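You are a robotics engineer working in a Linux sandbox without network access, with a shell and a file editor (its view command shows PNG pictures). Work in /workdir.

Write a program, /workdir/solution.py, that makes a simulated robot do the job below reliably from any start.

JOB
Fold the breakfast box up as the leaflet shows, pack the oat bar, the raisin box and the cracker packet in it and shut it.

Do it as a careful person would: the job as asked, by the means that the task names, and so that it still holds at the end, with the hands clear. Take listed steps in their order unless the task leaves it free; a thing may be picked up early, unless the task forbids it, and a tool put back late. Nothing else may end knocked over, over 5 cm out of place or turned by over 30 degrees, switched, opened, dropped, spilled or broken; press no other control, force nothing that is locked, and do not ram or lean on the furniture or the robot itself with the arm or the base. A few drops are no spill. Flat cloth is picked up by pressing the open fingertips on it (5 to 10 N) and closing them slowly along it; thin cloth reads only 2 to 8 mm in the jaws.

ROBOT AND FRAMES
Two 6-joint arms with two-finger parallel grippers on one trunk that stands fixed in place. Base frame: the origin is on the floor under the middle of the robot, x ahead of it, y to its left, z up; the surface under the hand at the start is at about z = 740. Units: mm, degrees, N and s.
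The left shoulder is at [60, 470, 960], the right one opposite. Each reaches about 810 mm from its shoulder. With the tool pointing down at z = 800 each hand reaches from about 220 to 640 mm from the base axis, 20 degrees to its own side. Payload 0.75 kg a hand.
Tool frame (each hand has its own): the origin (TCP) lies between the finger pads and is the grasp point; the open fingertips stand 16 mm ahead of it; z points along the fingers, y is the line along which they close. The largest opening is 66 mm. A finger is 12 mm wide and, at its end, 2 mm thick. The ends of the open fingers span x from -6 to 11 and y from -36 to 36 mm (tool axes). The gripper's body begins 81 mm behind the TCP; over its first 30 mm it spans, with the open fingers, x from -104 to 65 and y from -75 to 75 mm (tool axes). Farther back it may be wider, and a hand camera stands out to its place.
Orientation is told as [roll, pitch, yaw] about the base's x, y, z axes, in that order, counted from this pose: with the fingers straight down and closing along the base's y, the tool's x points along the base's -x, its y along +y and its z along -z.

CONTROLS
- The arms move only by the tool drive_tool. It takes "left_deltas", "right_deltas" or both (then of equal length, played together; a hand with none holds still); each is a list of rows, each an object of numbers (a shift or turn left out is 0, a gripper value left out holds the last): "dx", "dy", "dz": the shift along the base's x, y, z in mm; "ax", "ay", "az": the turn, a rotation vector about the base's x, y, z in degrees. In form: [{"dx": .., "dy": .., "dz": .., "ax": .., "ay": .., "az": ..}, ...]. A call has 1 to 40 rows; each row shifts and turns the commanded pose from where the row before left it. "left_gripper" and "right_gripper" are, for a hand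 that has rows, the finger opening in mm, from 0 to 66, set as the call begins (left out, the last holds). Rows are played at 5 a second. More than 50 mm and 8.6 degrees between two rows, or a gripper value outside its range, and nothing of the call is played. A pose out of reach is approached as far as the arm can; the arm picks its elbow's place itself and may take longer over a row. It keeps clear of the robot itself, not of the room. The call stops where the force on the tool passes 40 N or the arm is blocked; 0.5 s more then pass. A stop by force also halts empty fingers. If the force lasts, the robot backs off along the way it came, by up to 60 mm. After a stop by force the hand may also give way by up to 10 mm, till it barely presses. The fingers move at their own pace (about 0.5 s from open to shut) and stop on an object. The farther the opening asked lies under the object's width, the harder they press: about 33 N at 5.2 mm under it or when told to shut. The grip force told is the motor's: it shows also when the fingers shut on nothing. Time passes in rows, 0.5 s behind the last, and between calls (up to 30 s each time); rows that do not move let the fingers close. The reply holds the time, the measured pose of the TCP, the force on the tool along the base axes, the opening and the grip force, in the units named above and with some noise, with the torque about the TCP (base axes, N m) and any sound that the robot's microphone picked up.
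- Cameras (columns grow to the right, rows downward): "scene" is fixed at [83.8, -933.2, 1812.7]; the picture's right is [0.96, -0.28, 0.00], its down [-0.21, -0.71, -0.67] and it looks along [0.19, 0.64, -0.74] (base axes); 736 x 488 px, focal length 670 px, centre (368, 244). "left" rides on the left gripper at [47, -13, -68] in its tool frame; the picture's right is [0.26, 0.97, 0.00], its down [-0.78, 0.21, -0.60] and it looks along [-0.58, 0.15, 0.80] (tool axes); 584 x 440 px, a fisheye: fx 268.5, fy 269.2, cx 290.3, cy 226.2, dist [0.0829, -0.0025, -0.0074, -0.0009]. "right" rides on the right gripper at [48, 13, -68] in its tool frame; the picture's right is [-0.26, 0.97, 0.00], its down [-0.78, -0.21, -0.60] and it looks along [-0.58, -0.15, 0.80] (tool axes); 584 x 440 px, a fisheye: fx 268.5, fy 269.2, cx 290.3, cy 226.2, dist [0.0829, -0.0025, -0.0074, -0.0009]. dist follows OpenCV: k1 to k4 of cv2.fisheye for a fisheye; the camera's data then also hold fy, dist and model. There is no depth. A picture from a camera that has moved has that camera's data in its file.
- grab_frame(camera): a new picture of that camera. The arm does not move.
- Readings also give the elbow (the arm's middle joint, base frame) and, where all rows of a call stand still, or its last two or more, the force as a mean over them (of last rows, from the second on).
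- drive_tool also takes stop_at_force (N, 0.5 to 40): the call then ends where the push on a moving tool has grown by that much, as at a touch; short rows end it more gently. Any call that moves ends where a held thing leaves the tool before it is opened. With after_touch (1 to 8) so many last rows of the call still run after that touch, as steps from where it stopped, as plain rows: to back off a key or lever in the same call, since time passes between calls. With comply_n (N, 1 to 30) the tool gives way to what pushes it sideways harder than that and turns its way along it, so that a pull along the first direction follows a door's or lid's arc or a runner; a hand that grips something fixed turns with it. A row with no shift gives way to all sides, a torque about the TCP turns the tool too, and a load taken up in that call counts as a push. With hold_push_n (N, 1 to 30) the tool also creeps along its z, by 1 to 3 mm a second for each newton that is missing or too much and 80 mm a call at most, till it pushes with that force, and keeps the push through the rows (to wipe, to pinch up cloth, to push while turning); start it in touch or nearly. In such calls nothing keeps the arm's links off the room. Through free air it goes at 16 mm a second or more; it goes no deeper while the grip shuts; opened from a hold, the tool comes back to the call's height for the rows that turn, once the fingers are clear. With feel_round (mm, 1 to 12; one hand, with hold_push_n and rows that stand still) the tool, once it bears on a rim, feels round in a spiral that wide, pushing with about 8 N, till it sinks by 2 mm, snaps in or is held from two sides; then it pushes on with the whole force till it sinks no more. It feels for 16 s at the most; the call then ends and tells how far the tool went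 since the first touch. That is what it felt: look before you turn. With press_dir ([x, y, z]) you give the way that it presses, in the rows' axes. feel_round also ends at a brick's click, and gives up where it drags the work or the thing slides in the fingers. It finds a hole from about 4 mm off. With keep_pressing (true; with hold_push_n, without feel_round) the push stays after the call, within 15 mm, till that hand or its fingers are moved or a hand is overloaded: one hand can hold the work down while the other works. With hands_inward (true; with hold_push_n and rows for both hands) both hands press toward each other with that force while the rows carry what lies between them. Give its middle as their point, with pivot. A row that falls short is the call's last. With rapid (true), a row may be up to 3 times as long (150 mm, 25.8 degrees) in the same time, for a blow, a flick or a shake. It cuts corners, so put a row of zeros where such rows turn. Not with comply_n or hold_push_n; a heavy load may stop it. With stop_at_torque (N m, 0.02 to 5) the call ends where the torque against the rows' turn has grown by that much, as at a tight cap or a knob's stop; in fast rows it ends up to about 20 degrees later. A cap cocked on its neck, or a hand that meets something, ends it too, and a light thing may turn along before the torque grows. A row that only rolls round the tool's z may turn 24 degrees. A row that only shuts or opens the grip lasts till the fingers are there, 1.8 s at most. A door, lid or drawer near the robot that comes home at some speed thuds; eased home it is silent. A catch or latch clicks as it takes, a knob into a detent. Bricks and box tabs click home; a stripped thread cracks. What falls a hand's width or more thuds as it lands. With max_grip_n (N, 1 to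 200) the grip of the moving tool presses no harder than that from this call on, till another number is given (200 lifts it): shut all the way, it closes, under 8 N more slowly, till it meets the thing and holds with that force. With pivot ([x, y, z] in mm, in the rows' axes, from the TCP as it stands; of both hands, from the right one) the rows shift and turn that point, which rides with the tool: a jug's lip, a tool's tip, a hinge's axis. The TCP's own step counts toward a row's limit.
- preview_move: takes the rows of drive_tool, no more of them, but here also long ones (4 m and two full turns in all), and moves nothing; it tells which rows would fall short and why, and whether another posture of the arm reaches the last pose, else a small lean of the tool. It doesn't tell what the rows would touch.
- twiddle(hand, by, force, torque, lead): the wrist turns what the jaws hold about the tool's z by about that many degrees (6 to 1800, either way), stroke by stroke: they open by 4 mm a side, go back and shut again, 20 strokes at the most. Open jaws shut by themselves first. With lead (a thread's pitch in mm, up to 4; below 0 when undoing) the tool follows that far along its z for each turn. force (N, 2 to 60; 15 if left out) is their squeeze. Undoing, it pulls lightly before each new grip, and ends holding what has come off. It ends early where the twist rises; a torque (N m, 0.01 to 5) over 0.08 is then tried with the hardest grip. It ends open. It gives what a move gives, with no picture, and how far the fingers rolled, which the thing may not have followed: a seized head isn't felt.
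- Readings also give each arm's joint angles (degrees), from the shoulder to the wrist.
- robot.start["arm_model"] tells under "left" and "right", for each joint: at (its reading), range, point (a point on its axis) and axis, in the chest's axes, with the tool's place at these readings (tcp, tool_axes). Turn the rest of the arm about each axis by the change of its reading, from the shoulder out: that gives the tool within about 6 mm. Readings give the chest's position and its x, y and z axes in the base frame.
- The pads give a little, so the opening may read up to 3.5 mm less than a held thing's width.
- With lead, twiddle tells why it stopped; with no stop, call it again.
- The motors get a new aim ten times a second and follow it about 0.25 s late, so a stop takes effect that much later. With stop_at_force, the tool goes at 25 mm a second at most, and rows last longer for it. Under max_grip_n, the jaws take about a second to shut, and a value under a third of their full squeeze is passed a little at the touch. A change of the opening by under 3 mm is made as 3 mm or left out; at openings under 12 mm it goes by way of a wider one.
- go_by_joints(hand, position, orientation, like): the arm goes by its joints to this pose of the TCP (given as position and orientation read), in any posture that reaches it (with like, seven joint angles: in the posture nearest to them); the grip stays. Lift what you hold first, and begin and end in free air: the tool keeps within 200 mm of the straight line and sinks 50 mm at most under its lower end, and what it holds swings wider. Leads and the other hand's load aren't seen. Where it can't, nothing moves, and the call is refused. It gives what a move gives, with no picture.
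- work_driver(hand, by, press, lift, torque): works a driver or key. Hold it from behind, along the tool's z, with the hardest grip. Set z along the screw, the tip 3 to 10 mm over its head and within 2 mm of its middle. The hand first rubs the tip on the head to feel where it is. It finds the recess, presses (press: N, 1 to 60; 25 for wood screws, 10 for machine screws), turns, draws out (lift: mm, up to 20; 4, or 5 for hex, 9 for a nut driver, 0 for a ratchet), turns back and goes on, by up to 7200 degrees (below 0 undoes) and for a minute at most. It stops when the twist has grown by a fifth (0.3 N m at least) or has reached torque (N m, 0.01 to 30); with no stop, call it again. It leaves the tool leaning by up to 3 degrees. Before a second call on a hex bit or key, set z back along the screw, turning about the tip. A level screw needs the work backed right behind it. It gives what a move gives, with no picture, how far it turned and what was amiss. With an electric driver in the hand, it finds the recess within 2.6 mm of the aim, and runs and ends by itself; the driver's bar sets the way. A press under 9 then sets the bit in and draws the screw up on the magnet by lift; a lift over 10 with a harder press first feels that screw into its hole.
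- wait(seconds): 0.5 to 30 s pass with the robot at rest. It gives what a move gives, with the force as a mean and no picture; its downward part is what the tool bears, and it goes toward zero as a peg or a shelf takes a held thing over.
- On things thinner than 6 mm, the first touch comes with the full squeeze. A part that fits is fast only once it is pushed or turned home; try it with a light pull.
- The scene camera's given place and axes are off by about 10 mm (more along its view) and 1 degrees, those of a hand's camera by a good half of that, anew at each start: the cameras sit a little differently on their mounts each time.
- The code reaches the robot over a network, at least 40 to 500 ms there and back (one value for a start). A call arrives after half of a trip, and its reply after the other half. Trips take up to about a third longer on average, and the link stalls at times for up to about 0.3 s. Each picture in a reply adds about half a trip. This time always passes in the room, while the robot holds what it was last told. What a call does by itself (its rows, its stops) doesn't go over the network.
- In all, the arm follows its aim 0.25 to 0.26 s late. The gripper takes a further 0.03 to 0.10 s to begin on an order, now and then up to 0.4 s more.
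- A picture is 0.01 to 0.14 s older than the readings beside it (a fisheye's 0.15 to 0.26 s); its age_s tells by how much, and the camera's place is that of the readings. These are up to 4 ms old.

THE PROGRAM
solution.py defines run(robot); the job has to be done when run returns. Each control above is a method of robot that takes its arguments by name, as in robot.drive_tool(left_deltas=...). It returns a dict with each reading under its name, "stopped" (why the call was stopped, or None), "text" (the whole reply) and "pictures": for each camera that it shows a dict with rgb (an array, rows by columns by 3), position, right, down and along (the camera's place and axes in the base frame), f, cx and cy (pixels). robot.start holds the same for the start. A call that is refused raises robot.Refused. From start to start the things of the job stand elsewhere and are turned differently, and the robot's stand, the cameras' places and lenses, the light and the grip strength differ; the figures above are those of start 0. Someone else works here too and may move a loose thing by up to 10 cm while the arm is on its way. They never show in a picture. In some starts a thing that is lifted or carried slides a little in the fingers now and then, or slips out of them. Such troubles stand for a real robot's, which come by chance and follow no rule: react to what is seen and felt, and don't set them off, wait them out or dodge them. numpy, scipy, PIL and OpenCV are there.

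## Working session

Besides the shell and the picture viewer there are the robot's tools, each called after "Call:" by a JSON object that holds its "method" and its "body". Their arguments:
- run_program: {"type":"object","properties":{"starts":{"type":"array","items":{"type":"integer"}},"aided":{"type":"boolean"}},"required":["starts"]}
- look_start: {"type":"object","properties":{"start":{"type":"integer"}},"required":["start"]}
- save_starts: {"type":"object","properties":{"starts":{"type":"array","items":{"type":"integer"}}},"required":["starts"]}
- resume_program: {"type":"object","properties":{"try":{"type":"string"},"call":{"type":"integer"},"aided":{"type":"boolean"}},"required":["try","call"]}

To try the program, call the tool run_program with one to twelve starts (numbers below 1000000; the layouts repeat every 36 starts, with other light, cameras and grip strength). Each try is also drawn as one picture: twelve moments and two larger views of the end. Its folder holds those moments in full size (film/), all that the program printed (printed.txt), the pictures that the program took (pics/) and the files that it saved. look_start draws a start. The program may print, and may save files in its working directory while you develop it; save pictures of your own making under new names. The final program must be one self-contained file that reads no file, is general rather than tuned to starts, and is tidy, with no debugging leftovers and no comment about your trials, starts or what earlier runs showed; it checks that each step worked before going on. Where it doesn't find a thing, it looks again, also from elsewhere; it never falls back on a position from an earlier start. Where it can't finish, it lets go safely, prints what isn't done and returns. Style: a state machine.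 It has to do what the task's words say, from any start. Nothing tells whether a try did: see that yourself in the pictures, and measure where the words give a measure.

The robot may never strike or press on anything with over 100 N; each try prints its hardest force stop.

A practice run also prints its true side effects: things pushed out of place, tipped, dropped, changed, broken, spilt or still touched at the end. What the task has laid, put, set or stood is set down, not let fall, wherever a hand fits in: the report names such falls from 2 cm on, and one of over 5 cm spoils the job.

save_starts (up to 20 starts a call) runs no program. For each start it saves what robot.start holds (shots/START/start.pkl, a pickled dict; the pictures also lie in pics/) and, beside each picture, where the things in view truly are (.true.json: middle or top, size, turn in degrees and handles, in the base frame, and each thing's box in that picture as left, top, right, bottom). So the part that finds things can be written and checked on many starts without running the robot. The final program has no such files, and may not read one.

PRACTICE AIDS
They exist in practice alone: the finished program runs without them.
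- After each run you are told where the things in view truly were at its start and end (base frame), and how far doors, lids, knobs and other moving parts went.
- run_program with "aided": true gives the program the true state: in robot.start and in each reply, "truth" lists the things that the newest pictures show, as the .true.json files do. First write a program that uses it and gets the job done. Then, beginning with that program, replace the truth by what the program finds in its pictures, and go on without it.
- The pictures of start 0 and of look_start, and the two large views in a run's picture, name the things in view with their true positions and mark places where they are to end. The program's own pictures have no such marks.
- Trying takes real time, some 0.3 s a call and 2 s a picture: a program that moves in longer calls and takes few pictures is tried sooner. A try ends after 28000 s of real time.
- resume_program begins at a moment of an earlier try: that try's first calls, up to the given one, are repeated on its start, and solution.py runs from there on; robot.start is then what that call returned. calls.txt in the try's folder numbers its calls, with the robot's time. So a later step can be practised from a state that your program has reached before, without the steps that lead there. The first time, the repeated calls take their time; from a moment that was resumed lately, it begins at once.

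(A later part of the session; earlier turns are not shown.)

```bash
cd /workdir; cat dev/job.py
```

```text
from ex import *
from util import truebox,xyyaw
OTHER={'left':'right','right':'left'}
def crease(name,station=0.):
    """frame on a crease of the flat blank: x toward the flap's edge, z up"""
    _,p,axis,_=PANELS[name]; out=np.cross(Z,axis)
    return pose(np.column_stack([out,np.cross(Z,out),Z]),np.r_[p,0]+station*abs(axis))
class Job(Rig):
    def sync(s):
        T={k:v for k,v in s.truth.items() if v['n']==s.n}
        flat={k:v for k,v in T.items() if k=='breakfast box' or (abs(v.get('now',9))<3 and v['centre'][2]<744)}
        b=s.truth['breakfast box']
        B=truebox(flat) if len(flat)>2 and 'breakfast box' in flat else on_table(*b['centre'][:2],b['yaw']-180)
        s.world.x[World.BOX]=xyyaw(B)+np.r_[s.__dict__.get('bias',[0,0]),0]
        for i,n in enumerate(HINGES,World.ANGLES.start):
            t=s.truth.get('breakfast box '+TN[n])
            if t: s.world.x[i]=t['now']
        return s.world.box()
    def st(s,tag,*names,hands=HANDS):
        s.show=hands; status(s,tag,*names)
        for h in hands:
            if s.r[h+'_gripper_force']>4: s.say('      ',h,'w',s.r[h+'_width'],s.r[h+'_gripper_force'])
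        snd=[v for k,v in s.r.items() if 'sound' in k]
        if snd and snd[0]: s.say('      SOUND',snd)
    def joints(s,h,T):
        q=s.world.readings_for(h,T,np.array([45,30,85,0,60,0.]))
        if q is None: return None
        if q[4]<0: q=q*[1,1,1,1,-1,1]+[0,0,0,180,0,180]
        q[3:]=wrap(q[3:]); return q
    def margin(s,h,Ts):
        qs=[s.joints(h,T) for T in Ts]
        if any(q is None for q in qs): return -99
        if np.abs(np.diff([q[5] for q in qs]+[qs[-1][5]])).max()>170: return -50
        return min(joint_margin(q) for q in qs)
    def route(s,h,T,height):
        a=s.goal[h]; up=a.copy(); up[2,3]=max(a[2,3],TABLE+height); over=T.copy(); over[2,3]=max(T[2,3],TABLE+height)
        qa,qb=s.joints(h,up),s.joints(h,over)
        if qa is None or qb is None: raise Unreachable(h,up,over)
        n=int(max(abs(qb-qa).max()/6,np.linalg.norm(gap(up,over)[:3])/40,np.linalg.norm(gap(up,over)[3:])/7))+1
        mid=[s.world.tool(h,qa+(qb-qa)*k/n) for k in range(1,n)]
        return ([up] if up[2,3]>a[2,3]+1 else [])+mid+[over,T]
    def travel(s,goals,height=110,grip={},**kw):
        for h in goals: s.arms[h].push=np.zeros(3)
        assert s.go({h:s.route(h,T,height) for h,T in goals.items()},grip,rest=1,free=True,turn=8,step=45,**kw)
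    def park(s,h):
        return frame([300,-300*SIDE[h],TABLE+170],-Z,Y)
    def seat(s,h,T,w,z):
        """the pose moved up or down till its lowest fingertip corner is z over the table"""
        corners=[(x,y,TIP[2]) for x in (-2,8.5) for y in (-w/2-2,w/2+2)]
        return pose(position=Z*(TABLE+z+s.dz[h]-apply(T,corners)[:,2].min()))@T
    def jaws(s,h,w,**kw):
        s.r=s.robot.drive_tool(**{h+'_deltas':[{'dx':0.0}],h+'_gripper':float(w)},**kw); s.n+=1
        for k in HANDS: s.arms[k].read(s.r)
        s.note('move',s.r)
        if s.r['stopped']: s.say('STOP',s.r['stopped']); s.resync(h)
    def press(s,h,force,tries=2):
        A=s.arms[h]
        for k in range(tries):
            miss=force-A.force[2]
            if abs(miss)<3.5: break
            s.go({h:s.goal[h]},push={h:A.push-Z*np.clip(miss,-8,12)})
    def nip(s,h,name,station,length,sign,inside=8.,roll=36,squeeze=18,lean=0):
        E=s.sync()@crease(name,station); w=min(66,length+inside+7); tilt=-np.degrees(2.6/w)
        side=Y*np.tan(np.radians(lean))*np.sign(E[:3,1]@(E[:3,3]-shoulder(h)))
        def R(z,a,w): return E@frame([-inside,0,z+s.dz[h]+5*sd(lean)],side+[sd(a),0,-cd(a)],sign*np.array([cd(a),0,sd(a)]),-sign*w/2)
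        s.travel({h:R(25,tilt,w)},grip={h:w})
        s.go({h:R(10,tilt,w)},rest=1,step=8,free=True)
        s.go({h:R(3,tilt,w)},step=5,push={h:-8*Z})
        s.go({h:[R(3,tilt,w-2),R(3,tilt,w-5)]},push={h:-15*Z},grip={h:w-4})
        s.press(h,20)
        s.jaws(h,length-8,max_grip_n=squeeze); s.st('squeeze',name,hands=[h])
        w=s.arms[h].width
        s.go({h:R(3,roll,w-2)},turn=7.5); s.st('roll',name,*(['top'] if name=='inner' else []),hands=[h])
        s.go({h:[R(12,roll,w),R(45,roll-10,w)]},grip={h:s.arms[h].width+3},push={h:0*Z},step=25)
    def holder(s,h,u,v,z,lean=30,closing=X):
        B=s.world.box()
        return s.seat(h,B@frame([u,v,z],[0,SIDE[h]*sd(lean),-cd(lean)],closing),40,z)
    def sweep(s,h,name,station,length,sign,top,hold,lean=12):
        o=OTHER[h]; E=s.sync()@crease(name,station); a0=s.world.angles()[name]
        side=E[:3,:3].T@s.world.box()[:3,1]*SIDE[h]*np.tan(np.radians(lean))*[0,1,0]
        def P(r,z,a=5): return E@frame([r,0,z+s.dz[h]+1],side+[-sd(a),0,-cd(a)],sign*X,sign*30)
        s.travel({h:P(length+10,45),o:s.holder(o,*hold,25)},grip={h:60,o:40})
        s.go({h:P(length+8,12),o:s.holder(o,*hold,12)},rest=1,step=15,free=True)
        s.go({h:P(length+5,1),o:s.holder(o,*hold,3)},push={o:-13*Z},step=6)
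        def tip(a):
            if a<=90: return length*cd(a)+1.5*sd(a)-2*cd(a), max(1,length*sd(a)-6-6*sd(a))
            r=length-9; return r*cd(a)+1.5*sd(a), 1.5+r*sd(a)-1.5*cd(a)
        def N(a): return {h:(4.5+max(0,a-130)/4)*E[:3,:3]@[-sd(a),0,cd(a)]}
        for lo,hi in [(a0,30),(30,90),(90,135),(135,155),(155,top)]:
            assert s.go({h:[P(*tip(a)) for a in np.linspace(lo,hi,int((hi-lo)/10)+2)]},push=N(hi),step=10); s.st('arc%d'%hi,name,'bear'+name[-1],hands=[h]) if hi>130 else 0
        firm(s,h,2); s.st('firm',name,'bear'+name[-1],hands=[h])
        s.go({h:[P(*tip(a)) for a in np.linspace(top,90,5)]+[P(10,length-8),P(15,length+25)]},push={h:0*Z},step=20)
        s.go({o:s.holder(o,*hold,30)},push={o:0*Z}); s.st('free',name,'bear'+name[-1])
    def doubt(s,h,z=15):
        s.arms[h].cov[2,2]+=z*z
    def drag(s,x,y,yaw,spots={'left':(0,125),'right':(0,-230)}):
        B=s.sync(); a=xyyaw(B); b=np.array([x,y,yaw])
        def P(h,c,z): return s.seat(h,frame(apply(on_table(*c),np.r_[spots[h],0]),[0,SIDE[h]*(0.4 if h=='left' else 0),-1],Y),10,z)
        s.travel({h:P(h,a,25) for h in spots},grip={h:10 for h in spots})
        s.go({h:P(h,a,10) for h in spots},rest=1,step=10,free=True)
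        kw=dict(hold_push_n=7,press_dir=[0,0,-1])
        s.go({h:P(h,a,5) for h in spots},rest=3,**kw)
        n=int(max(np.linalg.norm(b[:2]-a[:2])/8,abs(b[2]-a[2])/2))+1
        for part in (range(1,n//2+1),range(n//2+1,n+1)):
            s.go({h:[P(h,a+(b-a)*k/n,5) for k in part] for h in spots},push={h:4*unit(P(h,b,5)[:3,3]-P(h,a,5)[:3,3]) for h in spots},**kw); s.st('dragged')
        s.go({h:P(h,b,40) for h in spots},push={h:0*Z for h in spots})
        for h in spots: s.doubt(h); s.arms[h].learn()
        s.go({h:P(h,b,60) for h in spots},rest=1,free=True)
    def place(s,x,y,yaw,tol=8):
        for k in range(3):
            a=xyyaw(s.sync())
            if np.linalg.norm(a[:2]-[x,y])<tol and abs(a[2]-yaw)<2.5: return
            s.drag(x,y,yaw)
    def hold(s,h,u,v,z,lean=10,w=60):
        B=s.world.box()
        return s.seat(h,B@frame([u,v,z],[0,SIDE[h]*sd(lean),-cd(lean)],X*SIDE[h]),w,z)
    def ears(s,h,kind,top=168,r=44,hv=45,poke=False):
        o=OTHER[h]; B=s.sync(); f=-SIDE[h]
        def P(tag,a,z=24):
            k=1 if tag=='+' else -1
            u=97.5-r*sd(a)+1.5*cd(a)+8*np.clip((90-a)/25,-1,1)
            return B@frame([k*u,f*(98.2+r*cd(a)+2+1.5*sd(a)),z],[0,-f*sd(25),-cd(25)],Y)
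        s.travel({o:s.hold(o,0,-f*hv,30),h:P('-',-65,70)},grip={h:0,o:60})
        s.go({o:s.hold(o,0,-f*hv,12)},rest=1,step=15,free=True)
        s.go({o:s.hold(o,0,-f*hv,3)},push={o:-12*Z},step=6); s.st('hold')
        for tag in '-+':
            n=kind+tag; k=1 if tag=='+' else -1
            s.go({h:[P(tag,-65,70),P(tag,-65)]},rest=1,step=25,free=True); s.st('start',n,hands=[h])
            s.go({h:[P(tag,a) for a in np.linspace(-50,top,22)]},step=12); s.st('top',n,'side'+tag,hands=[h])
            s.go({h:[P(tag,a) for a in np.linspace(top,60,6)]},step=20)
            if poke:
                def Q(u,v,z=26): return B@frame([k*u-3,f*v,z],[0,-f*sd(25),-cd(25)],Y)
                s.go({h:[Q(132,122),Q(132,82),Q(105,82)]},step=15); s.st('poke',n,'side'+tag,hands=[h])
                s.go({h:[Q(125,82),Q(125,82,70)]},step=20)
            else: s.go({h:P(tag,60,70)})
            s.st('free',n,'side'+tag,hands=[h])
        s.go({o:s.hold(o,0,-f*hv,40)},push={o:0*Z})
    def poke(s,h,v):
        B=s.world.box(); f=-SIDE[h]
        for k,tag in ((-1,'-'),(1,'+')):
            def P(u,z): return B@frame([k*u,v,z],[0,-f*sd(30),-cd(30)],Y)
            s.go({h:[P(130,75),P(130,30)]},grip={h:0},step=25,free=True,rest=1)
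            s.go({h:[P(104,30)]},step=8,push={h:-k*4*B[:3,0]}); s.st('poke','side'+tag,hands=[h])
            s.go({h:[P(130,30),P(130,75)]},step=15,push={h:0*Z}); s.st('poked','side'+tag,hands=[h])
    def FP(s,v,z,lean,w,finger,u=0,side=0):
        return s.world.box()@frame([u,v,z+s.dz['left']],[np.tan(np.radians(side)),-sd(lean),-cd(lean)],[0,cd(lean),-sd(lean)],finger*w/2)
    def curl(s):
        h,o='left','right'; B=s.sync(); N=('front','top','inner'); P=s.FP
        s.travel({o:s.hold(o,0,-65,30),h:P(215,45,5,40,1)},grip={h:40,o:60})
        s.go({o:s.hold(o,0,-65,12),h:P(212,12,5,40,1)},rest=1,step=15,free=True)
        s.go({o:s.hold(o,0,-65,3),h:P(206,2,5,40,1)},push={o:-13*Z},step=6); s.st('hold',*N)
        for part,push in (([(197,12,8),(186,24,11),(170,33,14)],(-7,2)),([(150,34,18),(132,30,20)],(-4,0)),([(123,20,20),(121,13,20)],(0,-4))):
            s.go({h:[P(v,z,a,40,1) for v,z,a in part]},step=8,push={h:B[:3,:3]@np.r_[0,push]}); s.st('arc',*N,'side+',hands=[h])
        s.go({h:[P(135,30,20,40,1),P(160,45,20,40,1),P(170,70,10,40,1)]},step=15,push={h:0*Z}); s.st('free',*N,hands=[h])
    def lift(s):
        h,o='left','right'; B=s.world.box(); N=('front','top','inner'); P=s.FP
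        s.go({h:[P(153,65,0,0,0),P(155,14,0,0,0)]},step=20,rest=1,free=True)
        s.jaws(h,0,max_grip_n=200); s.st('pinch',*N,hands=[h])
        s.go({h:[P(101.6+54*cd(a)-a/20,14+54*sd(a),-a/5,0,0) for a in range(10,61,10)]},step=10,push={h:4*Z}); s.st('lifted',*N,hands=[h])
        s.go({h:[P(101.6+54*cd(a)-4,14+54*sd(a),-20,0,0) for a in (45,30)]},step=10,push={h:0*Z})
        s.jaws(h,66)
        s.go({h:[P(150,55,0,0,0)]}); s.st('free',*N,hands=[h])
    def rollover(s):
        h,o='left','right'; B=s.world.box(); N=('front','top','inner','side+','side-','fear+'); P=s.FP
        s.go({h:[P(170,45,20,66,1),P(162,12,30,66,1)]},step=15,rest=1,free=True)
        s.go({h:[P(145,15,30,66,1),P(134,21,30,66,1),P(125,30,32,66,1),P(115,37,36,66,1),P(102,41,40,66,1)]},step=8,push={h:-4*B[:3,1]}); s.st('up',*N,hands=[h])
        s.mark('up')
        for v,z,a,w,f in ((102,41,40,36,0),(113,37,35,36,0),(113,33,20,33,4),(108,29,8,27,6),(104,25,0,17,6),(102,22,0,0,4)):
            s.go({h:P(v,z,a,max(w,9),1)},grip={h:w},rest=1,step=4,turn=8,push={h:-f*Z}); s.st('w%d'%w,*N,hands=[h])
        s.jaws(h,0); s.st('pinch',*N,hands=[h]); s.mark('pinched')
        s.go({h:[P(102,18,0,9,1)]},push={h:B[:3,:3]@[0,-3,-18]},rest=2); s.st('push',*N,hands=[h])
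        s.go({h:[P(108,22,0,30,1)]},grip={h:30},push={h:0*Z},rest=2); s.st('open',*N,hands=[h])
        s.go({h:[P(125,22,0,60,1),P(125,90,0,60,1)]},grip={h:60}); s.st('free',*N,hands=[h])
    def break_top(s,short=-1):
        h,o='left','right'; B=s.sync(); N=('front','top','inner'); P=s.FP
        def arc(a,r): return 101.6+r*cd(a),1.5+r*sd(a)
        s.travel({o:s.hold(o,0,-65,30),h:P(212,40,40,40,1)},grip={h:40,o:60})
        s.go({o:s.hold(o,0,-65,12),h:P(210,12,40,40,1)},rest=1,step=15,free=True)
        s.go({o:s.hold(o,0,-65,3),h:P(204,1.5,40,40,1)},push={o:-13*Z},step=6); s.st('hold',*N)
        s.go({h:[P(v,z,40,40,1) for v,z in ((196,2),(186,6),(170,12),(153,19))]},step=8,push={h:B[:3,:3]@[0,-4,1]}); s.st('wedge',*N,hands=[h])
        s.go({h:[P(*arc(a,50),l,40,1) for a,l in ((30,38),(45,32),(60,22),(78,10))]},step=10,push={h:B[:3,:3]@[0,-3,0]}); s.st('up',*N,hands=[h])
        def C(a,l): return P(*(np.array(arc(a,48.1))+short*np.array([sd(l),cd(l)])),l,0,0)
        s.go({h:C(80,10)},grip={h:12},rest=2,push={h:0*Z}); s.st('near',*N,hands=[h])
        s.jaws(h,0,max_grip_n=200); s.st('pinch',*N,hands=[h])
        for part in (((70,8),(55,2)),((40,-8),(25,-17),(10,-25))):
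            s.go({h:[C(a,l) for a,l in part]},step=10,push={h:B[:3,:3]@[0,2,-5]}); s.st('fold',*N,hands=[h])
        s.go({h:[C(25,-15),C(38,-15)]},step=10,push={h:0*Z}); s.st('back',*N,hands=[h])
        s.go({h:[C(38,-15)]},grip={h:39},rest=2); s.st('open',*N,hands=[h])
        s.go({h:[P(128,85,-15,0,0),P(128,110,0,0,0)]}); s.st('free',*N,hands=[h])
    def ears2(s,h,kind,hv=45,z=22):
        o=OTHER[h]; B=s.sync(); f=-SIDE[h]
        def P(k,u,v,w,z=z): return B@frame([k*(u+w/2),f*v,z+s.dz[h]],[0,-f*sd(22),-cd(22)],X*SIDE[h])
        def A(k,a,w,z=z,r=36): return P(k,96.5-r*sd(a)+12*max(0,cd(a))+(6 if a<-60 else 0),98.2+r*cd(a)+6*sd(max(a,0)),w,z)
        s.travel({o:s.hold(o,0,-f*hv,30),h:A(-1,-65,0,75)},grip={h:0,o:60})
        s.go({o:s.hold(o,0,-f*hv,12)},rest=1,step=15,free=True)
        s.go({o:s.hold(o,0,-f*hv,3)},push={o:-12*Z},step=6); s.st('hold')
        for k,tag in ((-1,'-'),(1,'+')):
            n=kind+tag; N=(n,'side'+tag)
            s.go({h:[A(k,-65,0,75),A(k,-65,0)]},grip={h:0},rest=1,step=25,free=True); s.st('start',*N,hands=[h])
            s.go({h:[A(k,a,0) for a in np.linspace(-50,0,4)]},step=15); s.st('0',*N,hands=[h])
            s.go({h:[A(k,40,54)]*2+[A(k,a,54) for a in np.linspace(55,135,7)]},grip={h:54},step=15); s.st('135',*N,hands=[h])
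            s.go({h:[P(k,81,60,14)]},grip={h:14},rest=3,step=15); s.st('pinch',*N,hands=[h])
            s.go({h:[P(k,27,60,66)]*3+[P(k,36,60,66),P(k,36,70,66,75)]},grip={h:66},step=15); s.st('free',*N,hands=[h])
        s.go({o:s.hold(o,0,-f*hv,40)},push={o:0*Z})
    def top2(s,R=68):
        h,o='left','right'; B=s.sync(); N=('front','top','inner','fear+','side+'); P=s.FP; w=50
        def arc(a,r): return 101.6+r*cd(a),1.5+r*sd(a)
        s.travel({o:s.hold(o,0,-30,30,20),h:P(212,40,40,w,1)},grip={h:w,o:60})
        s.go({o:s.hold(o,0,-30,12,20),h:P(210,12,40,w,1)},rest=1,step=15,free=True)
        s.go({o:s.hold(o,0,-30,3,20),h:P(204,1.5,40,w,1)},push={o:-14*Z},step=6); s.st('hold',*N)
        s.go({h:[P(v,z,40,w,1) for v,z in ((196,2),(186,6),(172,13),(161,25))]},step=8,push={h:B[:3,:3]@[0,-4,1]}); s.st('wedge',*N,hands=[h])
        s.go({h:[P(*arc(a,r),40,w,1) for a,r in ((35,R-3),(50,R-2),(65,R-1),(80,R-1),(92,R-1))]},step=10,push={h:B[:3,:3]@[0,-6,0]}); s.st('up',*N,hands=[h])
        r=R-48
        for a,f in ((30,10),(55,10),(80,8)):
            s.go({h:[P(101.6-r*sd(a),49.6+r*cd(a),40-a/8,w,1)]},step=5,push={h:B[:3,:3]@[0,-f*cd(a),-f*sd(a)]}); s.st('top%d'%a,*N,hands=[h])
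        s.go({h:[P(100,68,35,w,1),P(135,64,35,w,1),P(185,52,30,w,1)]},step=15,push={h:0*Z}); s.st('free',*N,hands=[h])
    def inner2(s):
        h,o='left','right'; B=s.world.box(); N=('front','top','inner','fear+','side+'); P=s.FP; w=39
        s.go({h:[P(v,z,a,w,-1) for v,z,a in ((160,105,15),(160,60,38))]},rest=1,free=True)
        s.go({h:[P(v,z,a,w,-1) for v,z,a in ((140,64,38),(118,68,38),(95,67,38),(75,61,38))]},grip={h:w},step=12,push={h:B[:3,:3]@[0,-3,-2]}); s.st('in',*N,hands=[h])
        s.go({h:[P(v,z,a,w,-1) for v,z,a in ((66,47,22),)]},step=6,push={h:B[:3,:3]@[0,-1,-6]}); s.st('flat',*N,hands=[h])
        s.go({h:[P(v,z,a,w,-1) for v,z,a in ((66,30,9),)]},step=6,push={h:B[:3,:3]@[0,0,-6]}); s.st('down',*N,hands=[h])
        for k in range(2):
            if s.go({h:P(103,9,0,29,1)},grip={h:29},rest=1,step=5,push={h:-4*Z}): break
        s.st('w29',*N,hands=[h]); s.mark('low')
        for k in range(2):
            if s.go({h:P(103,9,0,9,1)},grip={h:0},rest=3,step=4,max_grip_n=200,push={h:0*Z}): break
        s.st('pinch',*N,hands=[h]); s.say(s.r['text'][:300]); s.mark('pinched')
        s.go({h:[P(103,9,0,9,1)]},rest=4); s.st('wait',*N,hands=[h])
        s.go({h:[P(113,10,0,30,1)]},grip={h:30},push={h:0*Z},rest=2); s.st('open',*N,hands=[h]); s.say(s.r['text'][:300])
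        s.go({h:[P(128,22,0,60,1),P(128,90,0,60,1)]},grip={h:60}); s.st('free',*N,hands=[h])
    def inner3(s,lean=-15):
        h,o='left','right'; B=s.world.box(); N=('front','top','inner','fear+','side+'); P=s.FP; w=39
        s.go({h:[P(v,z,a,w,-1) for v,z,a in ((160,105,15),(160,60,38))]},rest=1,free=True)
        s.go({h:[P(v,z,a,w,-1) for v,z,a in ((140,64,38),(118,68,38),(95,67,38),(75,61,38))]},grip={h:w},step=12,push={h:B[:3,:3]@[0,-3,-2]}); s.st('in',*N,hands=[h])
        s.go({h:[P(v,z,a,w,-1) for v,z,a in ((66,47,22),(66,30,5))]},step=6,push={h:B[:3,:3]@[0,0,-6]}); s.st('down',*N,hands=[h])
        s.go({h:[P(v,z,a,w,-1) for v,z,a in ((70,18,lean/2),(74,9,lean))]},step=6,push={h:B[:3,:3]@[0,1,-4]}); s.st('low',*N,hands=[h]); s.mark('low')
        T=s.goal[h]@pose(position=Y*9.5)
        for k in range(2):
            if s.go({h:T},grip={h:0},rest=4,step=10,max_grip_n=200,push={h:0*Z}): break
        s.st('pinch',*N,hands=[h]); s.say([l for l in s.r['text'].split('\n') if 'sound' in l or 'click' in l]); s.mark('pinched')
        s.go({h:T},rest=4); s.st('wait',*N,hands=[h])
        s.go({h:P(94,13,lean/2,14,-1)},rest=3); s.st('roll',*N,hands=[h]); s.say([l for l in s.r['text'].split('\n') if 'sound' in l or 'click' in l])
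        s.go({h:P(94,13,0,9,-1)},rest=3); s.st('roll',*N,hands=[h]); s.say([l for l in s.r['text'].split('\n') if 'sound' in l or 'click' in l])
        s.go({h:P(94,13,0,9,-1)},rest=6,max_grip_n=6); s.st('ease',*N,hands=[h]); s.say([l for l in s.r['text'].split('\n') if 'sound' in l or 'click' in l])
        s.go({h:[P(99,13,0,0,0)]},grip={h:30},rest=2); s.st('open',*N,hands=[h]); s.say([l for l in s.r['text'].split('\n') if 'sound' in l or 'click' in l])
        s.go({h:[P(99,22,0,0,0),P(99,90,0,0,0)]},grip={h:60}); s.st('free',*N,hands=[h])
    def heard(s): return ' '.join(l for l in s.r['text'].split('\n') if l.startswith('heard'))
    def gov(s,*a,**kw):
        for k in range(3):
            if s.go(*a,**kw) or 'left the tool' not in s.r['stopped']: return
    def nip2(s,h,name,station,L,sign,lean=0,roll=40,squeeze=17):
        E=s.sync()@crease(name,station); a0=s.world.angles()[name]
        def edge(a): return np.array([L*cd(a)+1.5*sd(a),L*sd(a)-1.5-1.5*cd(a)])
        d=min(L+2,66-7-edge(a0)[0]); w=min(66,d+edge(a0)[0]+9); tilt=-np.degrees(2.6/w) if a0<8 else 0
        side=Y*np.tan(np.radians(lean))*np.sign(E[:3,1]@(E[:3,3]-shoulder(h)))
        def R(z,a,w): return E@frame([-d,0,z+s.dz[h]+5*sd(lean)],side+[sd(a),0,-cd(a)],sign*np.array([cd(a),0,sd(a)]),-sign*w/2)
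        s.travel({h:R(25+edge(a0)[1],tilt,w)},grip={h:w})
        s.go({h:R(10,tilt,w)},rest=1,step=10,free=True)
        s.go({h:R(3,tilt,w)},step=5,push={h:-8*Z})
        s.go({h:[R(3,tilt,w-2),R(3,tilt,w-5)]},push={h:-15*Z},grip={h:w-4})
        s.press(h,20)
        s.jaws(h,0,max_grip_n=squeeze); s.st('squeeze d=%d'%d,name,hands=[h])
        w=s.arms[h].width; d0=d; t=max(edge(a0)[1],0)+2
        def width(l):
            x=(t+d*sd(l))/L
            return w-(L*cd(a0)+d)+L*np.sqrt(1-x*x)+d*cd(l) if x<0.8 else 13
        s.gov({h:[R(3,l,width(l)-2) for l in np.linspace(tilt,roll,7)[1:]]},turn=7.5,rest=3); s.st('roll w%d'%width(roll),name,hands=[h])
        w=s.arms[h].width
        if w<30: s.go({h:[R(3,roll,w)]},rest=2); s.st('more',name,hands=[h]); w=s.arms[h].width
        s.gov({h:[R(12,roll,w),R(50,roll-10,w)]},grip={h:w+4},push={h:0*Z},step=25)
    def flap(s,h,name,station,L,sign,lean=0):
        for k in range(6):
            s.nip2(h,name,station,L,sign,lean); s.look(h); s.st('after',name,hands=[])
            if ang(s,name)>85.5: return
    def crimp(s,h,name,station,L,sign,lean=0,roll=42,top=160,dmax=40):
        E=s.sync()@crease(name,station); a0=s.world.angles()[name]
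        def edge(a): return np.array([L*cd(a)+1.5*sd(a),L*sd(a)-1.5-1.5*cd(a)])
        ex=max(edge(a0)[0],2); d=min(dmax,66-6-ex); w=min(66,d+ex+10)
        side=Y*np.tan(np.radians(lean))*np.sign(E[:3,1]@(E[:3,3]-shoulder(h)))
        def R(z,a,w): return E@frame([-d,0,z+s.dz[h]+5*sd(lean)],side+[sd(a),0,-cd(a)],sign*np.array([cd(a),0,sd(a)]),-sign*w/2)
        a1=0 if a0<55 else 20
        s.travel({h:R(18+edge(a0)[1],a1,w)},grip={h:w})
        s.go({h:R(12,a1,w)},rest=1,step=15,free=True)
        s.go({h:R(3,a1,w)},step=5,push={h:-15*Z}); s.press(h,18); s.st('down d=%d'%d,name,hands=[h])
        def span(th,a): return (edge(th)+[d,0])@[cd(a),sd(a)]
        w=span(a0,a1); t=(edge(a0)+[d,0])@[-sd(a1),cd(a1)]
        steps=[(a1,w-2)]
        if a0<55:
            for a in (roll/3,roll*2/3,roll):
                th=np.arange(a0,120); k=np.argmax([(edge(x)+[d,0])@[-sd(a),cd(a)]>=t for x in th]+[True]); steps.append((a,span(th[min(k,len(th)-1)],a)-3))
        else: steps.append((roll,span(max(a0,80),roll)-3))
        last=(d*sd(top)+1)/cd(top-90-roll)-3
        n=int((steps[-1][1]-last)/9)+1
        steps+=[(roll,x) for x in np.linspace(steps[-1][1],last,n+1)[1:]]
        for a,w in steps:
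            s.gov({h:R(3,a,w+2)},grip={h:max(w,0) if w>12 else 0},max_grip_n=200,turn=7.5); s.st('a%d w%d'%(a,w),name,hands=[h])
            if w<=12: break
        s.gov({h:R(3,roll,30)},grip={h:30},push={h:-8*Z}); s.st('w30',name,hands=[h])
        s.gov({h:R(6,25,56)},grip={h:56},push={h:0*Z}); s.st('w56',name,hands=[h])
        s.go({h:R(55,15,56)}); s.look(h); s.st('after',name,hands=[])
    def crimp2(s,h,name,station,L,sign,lean=0,roll=42,squeeze=16,d=19):
        E=s.sync()@crease(name,station); A=s.arms[h]
        side=Y*np.tan(np.radians(lean))*np.sign(E[:3,1]@(E[:3,3]-shoulder(h)))
        def R(z,a,w): return E@frame([-d,0,z+s.dz[h]+5*sd(lean)],side+[sd(a),0,-cd(a)],sign*np.array([cd(a),0,sd(a)]),-sign*w/2)
        def st(t): s.st(t,name,hands=[h])
        w=66; tilt=-2.3
        s.travel({h:R(25,tilt,w)},grip={h:w})
        s.go({h:R(10,tilt,w)},rest=1,step=15,free=True)
        s.go({h:R(3,tilt,w)},step=5,push={h:-8*Z})
        s.go({h:[R(3,tilt,w-2),R(3,tilt,w-5)]},push={h:-15*Z},grip={h:w-4}); s.press(h,20)
        s.jaws(h,38,max_grip_n=squeeze); st('squeeze'); w=A.width
        s.gov({h:[R(3,12,w-2),R(3,24,w-4)]}); st('roll')
        s.gov({h:R(3,24,63)},grip={h:63}); st('open')
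        s.gov({h:R(3,0,61)}); st('back')
        s.jaws(h,38,max_grip_n=squeeze); st('squeeze'); w=A.width
        s.gov({h:[R(3,14,w-3),R(3,28,w-9),R(3,roll,41)]},turn=7.5); st('roll')
        for w in (30,21,13,0):
            s.gov({h:R(3,roll,max(w+2,8))},grip={h:w},max_grip_n=200); st('w%d'%w)
        s.gov({h:R(3,roll,16)},grip={h:16},push={h:-3*Z}); st('w16')
        s.gov({h:R(6,roll,28)},grip={h:28},push={h:0*Z}); st('w28')
        s.gov({h:R(10,30,44)},grip={h:44}); st('w44')
        s.go({h:R(55,20,44)}); s.look(h); s.st('after',name,hands=[])

    def tips(s,tag,h,E,sign,name):
        T=inverse(E)@s.at(h); w=s.arms[h].width
        a,b=apply(T,TIP-sign*Y*w/2),apply(T,TIP+sign*Y*w/2)
        s.say(tag,s.n,'th',ang(s,name),'w',w,s.r[h+'_gripper_force'],'A',a[::2],'B',b[::2],'roll %.1f'%np.degrees(np.arctan2(*(b-a)[::-2])),'F',(E[:3,:3].T@s.arms[h].force).round().astype(int),s.truth['breakfast box']['centre'][:2])
    def nip3(s,h,name,station,L,sign,d=19,lean=0,squeeze=12,rolls=(6,13,21),deep=False,verbose=False,F=24):
        E=s.sync()@crease(name,station); A=s.arms[h]
        side=Y*np.tan(np.radians(lean))*np.sign(E[:3,1]@(E[:3,3]-shoulder(h)))
        def R(z,a,w): return E@frame([-d,0,z+s.dz[h]+5*sd(lean)],side+[sd(a),0,-cd(a)],sign*np.array([cd(a),0,sd(a)]),-sign*w/2)
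        def st(t,force=False):
            if verbose or force: s.tips(t,h,E,sign,name)
        def heights():
            T=inverse(E)@s.at(h); return apply(T,TIP-sign*Y*A.width/2)[2],apply(T,TIP+sign*Y*A.width/2)[2]
        def down(f=F): return {h:A.push-Z*np.clip(f-A.force[2],-25,10)}
        w=min(66,L+d+7)
        s.travel({h:R(28,-6,w)},grip={h:w})
        s.go({h:R(14,-6,w)},rest=1,step=15,free=True); A.steady=True
        s.go({h:R(7,-6,w)},step=5,push={h:-19*Z}); zb=heights()[1]; st('B')
        s.go({h:R(3,1,w)},push=down(20)); za=heights()[0]; st('A')
        tilt=-np.degrees((za-zb)/(w-6))
        s.go({h:[R(3,tilt,w-2),R(3,tilt,w-5)]},push=down(),grip={h:w-4}); st('level')
        a,b=heights(); miss=(b-a)-(zb-za)
        if abs(miss)>0.3 or abs(A.force[2]-F)>3: tilt-=np.degrees(miss/A.width); s.go({h:R(3,tilt,w-6)},push=down()); st('again')
        s.jaws(h,L-2,max_grip_n=squeeze); s.say('za %.1f zb %.1f tilt %.1f'%(za,zb,tilt)); st('squeeze',1); w=A.width
        for a in rolls: s.gov({h:R(3,a,A.width-1)},turn=4,push=down()); st('roll',a==rolls[-1])
        s.gov({h:R(3,a,w+4)},grip={h:min(66,w+6)},push=down(12))
        if deep:
            s.gov({h:R(3,0,w+4)},push={h:A.push-12*Z}); st('back',1)
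            s.jaws(h,38,max_grip_n=14); st('squeeze',1); w=A.width
            for a,x in ((12,2),(24,7),(34,13),(42,18)): s.gov({h:R(3,a,max(39,min(A.width,w-x)))},turn=6,push=down()); st('roll',1)
            for w in (30,21,13,0):
                s.gov({h:R(3,42,max(w+2,8))},grip={h:w},max_grip_n=200,push=down()); st('w%d'%w,1)
            A.steady=False
            s.gov({h:R(3,42,16)},grip={h:16},push={h:-3*Z}); st('w16')
            s.gov({h:R(6,42,28)},grip={h:28},push={h:0*Z}); st('w28')
            s.gov({h:R(10,30,44)},grip={h:44}); st('w44')
        A.steady=False
        s.go({h:R(55,15,A.width)},push={h:0*Z}); s.look(h); s.st('after',name,hands=[])
    def nip4(s,h,name,station,L,sign,lean=0,squeeze=17,drift=7,verbose=False):
        E=s.sync()@crease(name,station); A=s.arms[h]; a0=s.world.angles()[name]
        def edge(a): return np.array([L*cd(a)+1.5*sd(a),L*sd(a)-1.5-1.5*cd(a)])
        d=min(26,66-6-edge(a0)[0]); w=min(66,d+edge(a0)[0]+9); tilt=-2.5 if a0<8 else -1
        side=Y*np.tan(np.radians(lean))*np.sign(E[:3,1]@(E[:3,3]-shoulder(h)))
        def R(z,a,w,x=0): return E@frame([-d-x,0,z+s.dz[h]+5*sd(lean)],side+[sd(a),0,-cd(a)],sign*np.array([cd(a),0,sd(a)]),-sign*w/2)
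        def st(t,force=False):
            if verbose or force: s.tips(t,h,E,sign,name)
        s.travel({h:R(25+edge(a0)[1],tilt,w)},grip={h:w})
        s.go({h:R(10,tilt,w)},rest=1,step=10,free=True)
        s.go({h:R(3,tilt,w)},step=5,push={h:-8*Z})
        s.go({h:[R(3,tilt,w-2),R(3,tilt,w-5)]},push={h:-15*Z},grip={h:w-4})
        s.press(h,21)
        s.jaws(h,L-4,max_grip_n=squeeze); st('squeeze d=%d'%d,1)
        w0=A.width; t=max(edge(a0)[1],0)+2; top=24 if a0<8 else 42
        def width(l):
            x=(t+d*sd(l))/L
            return max(L-2,w0-(L*cd(a0)+d)+L*np.sqrt(1-x*x)+d*cd(l) if x<0.8 else 0)
        for part in np.array_split(np.linspace(tilt,top,int(top/4.5)+1)[1:],1 if a0<8 else 2):
            s.gov({h:[R(3,l,width(l)-1,drift*(l+5)/47) for l in part]}); st('roll',1)
        if a0>=8:
            for w in (27,19):
                s.gov({h:R(3,top,w+3,drift)},grip={h:w}); st('w%d'%w,1)
        w=A.width
        s.gov({h:R(5,top,w+6,drift)},grip={h:min(66,w+8)},push={h:0*Z})
        s.gov({h:R(9,top-12,w+20,drift)},grip={h:min(66,w+24)})
        s.go({h:R(55,10,A.width,drift)}); s.look(h); s.st('after',name,hands=[])
    def on(s,name,point,**angles):
        return s.world.box()@panel_poses({**s.world.angles(),**angles})[name]@pose(position=point)
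    def lift_lid(s,top=62):
        h,o='right','left'; B=s.sync(); N=('back','lid','tuck'); t0=s.world.angles()['tuck']
        def P(back,t,r=16,out=0): return s.on('tuck',[0,-343.2-r,1.5-out],back=back,lid=0,tuck=t)@frame([0,0,0],Y,Z)
        s.travel({o:s.hold(o,0,35,60,15),h:P(0,t0+10,60)},grip={h:44,o:50})
        s.go({o:s.hold(o,0,35,12,15),h:P(0,t0+10,30)},rest=1,step=15,free=True)
        s.go({o:s.hold(o,0,35,3,15),h:P(0,t0+10)},push={o:-12*Z},step=6); s.st('hold',*N)
        s.jaws(h,0,max_grip_n=200); s.look('scene'); s.st('pinch',*N,hands=[h])
        for part in np.array_split(np.linspace(5,top,12),3):
            s.gov({h:[P(a,t0+10-a/4,out=3) for a in part]}); s.st('lifted',*N,hands=[h])
        s.gov({h:[P(a,t0) for a in np.linspace(top-5,30,5)]}); s.st('lowered',*N,hands=[h]); s.jaws(h,50); s.go({h:P(30,t0,70)}); s.look('scene'); s.st('free',*N,hands=[h])
    def LP(s,back,lid,r=168,lean=None):
        """right tool with its tips on the lid's outer face, r from the lid's crease"""
        p=s.on('lid',[0,-149.7-r,-2],back=back,lid=lid)[:3,3]; B=s.world.box()[:3,:3]
        a=np.interp(back+lid,[35,90,165],[50,38,35]) if lean is None else lean
        return frame(p,B@[0,sd(a),-cd(a)],B@X)
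    def raise_lid(s):
        h,o='right','left'; B=s.sync(); N=('back','lid','tuck','wing-','wing+','bear+'); a0=s.world.angles()['back']
        s.go({h:[s.LP(35,0,290,30),s.LP(8,0,230)]},grip={h:40},free=True,rest=1)
        s.go({h:[s.LP(8,0)]+[s.LP(a,0) for a in np.linspace(15,45,4)]}); s.look('scene'); s.st('45',*N,hands=[h])
        s.go({h:[s.LP(a,0) for a in np.linspace(50,88,5)]}); s.st('up',*N,hands=[h]); s.mark('up')
        for l in (15,30):
            s.go({h:[s.LP(90,l-7),s.LP(90,l)]}); s.st('lid%d'%l,*N,hands=[h])
```

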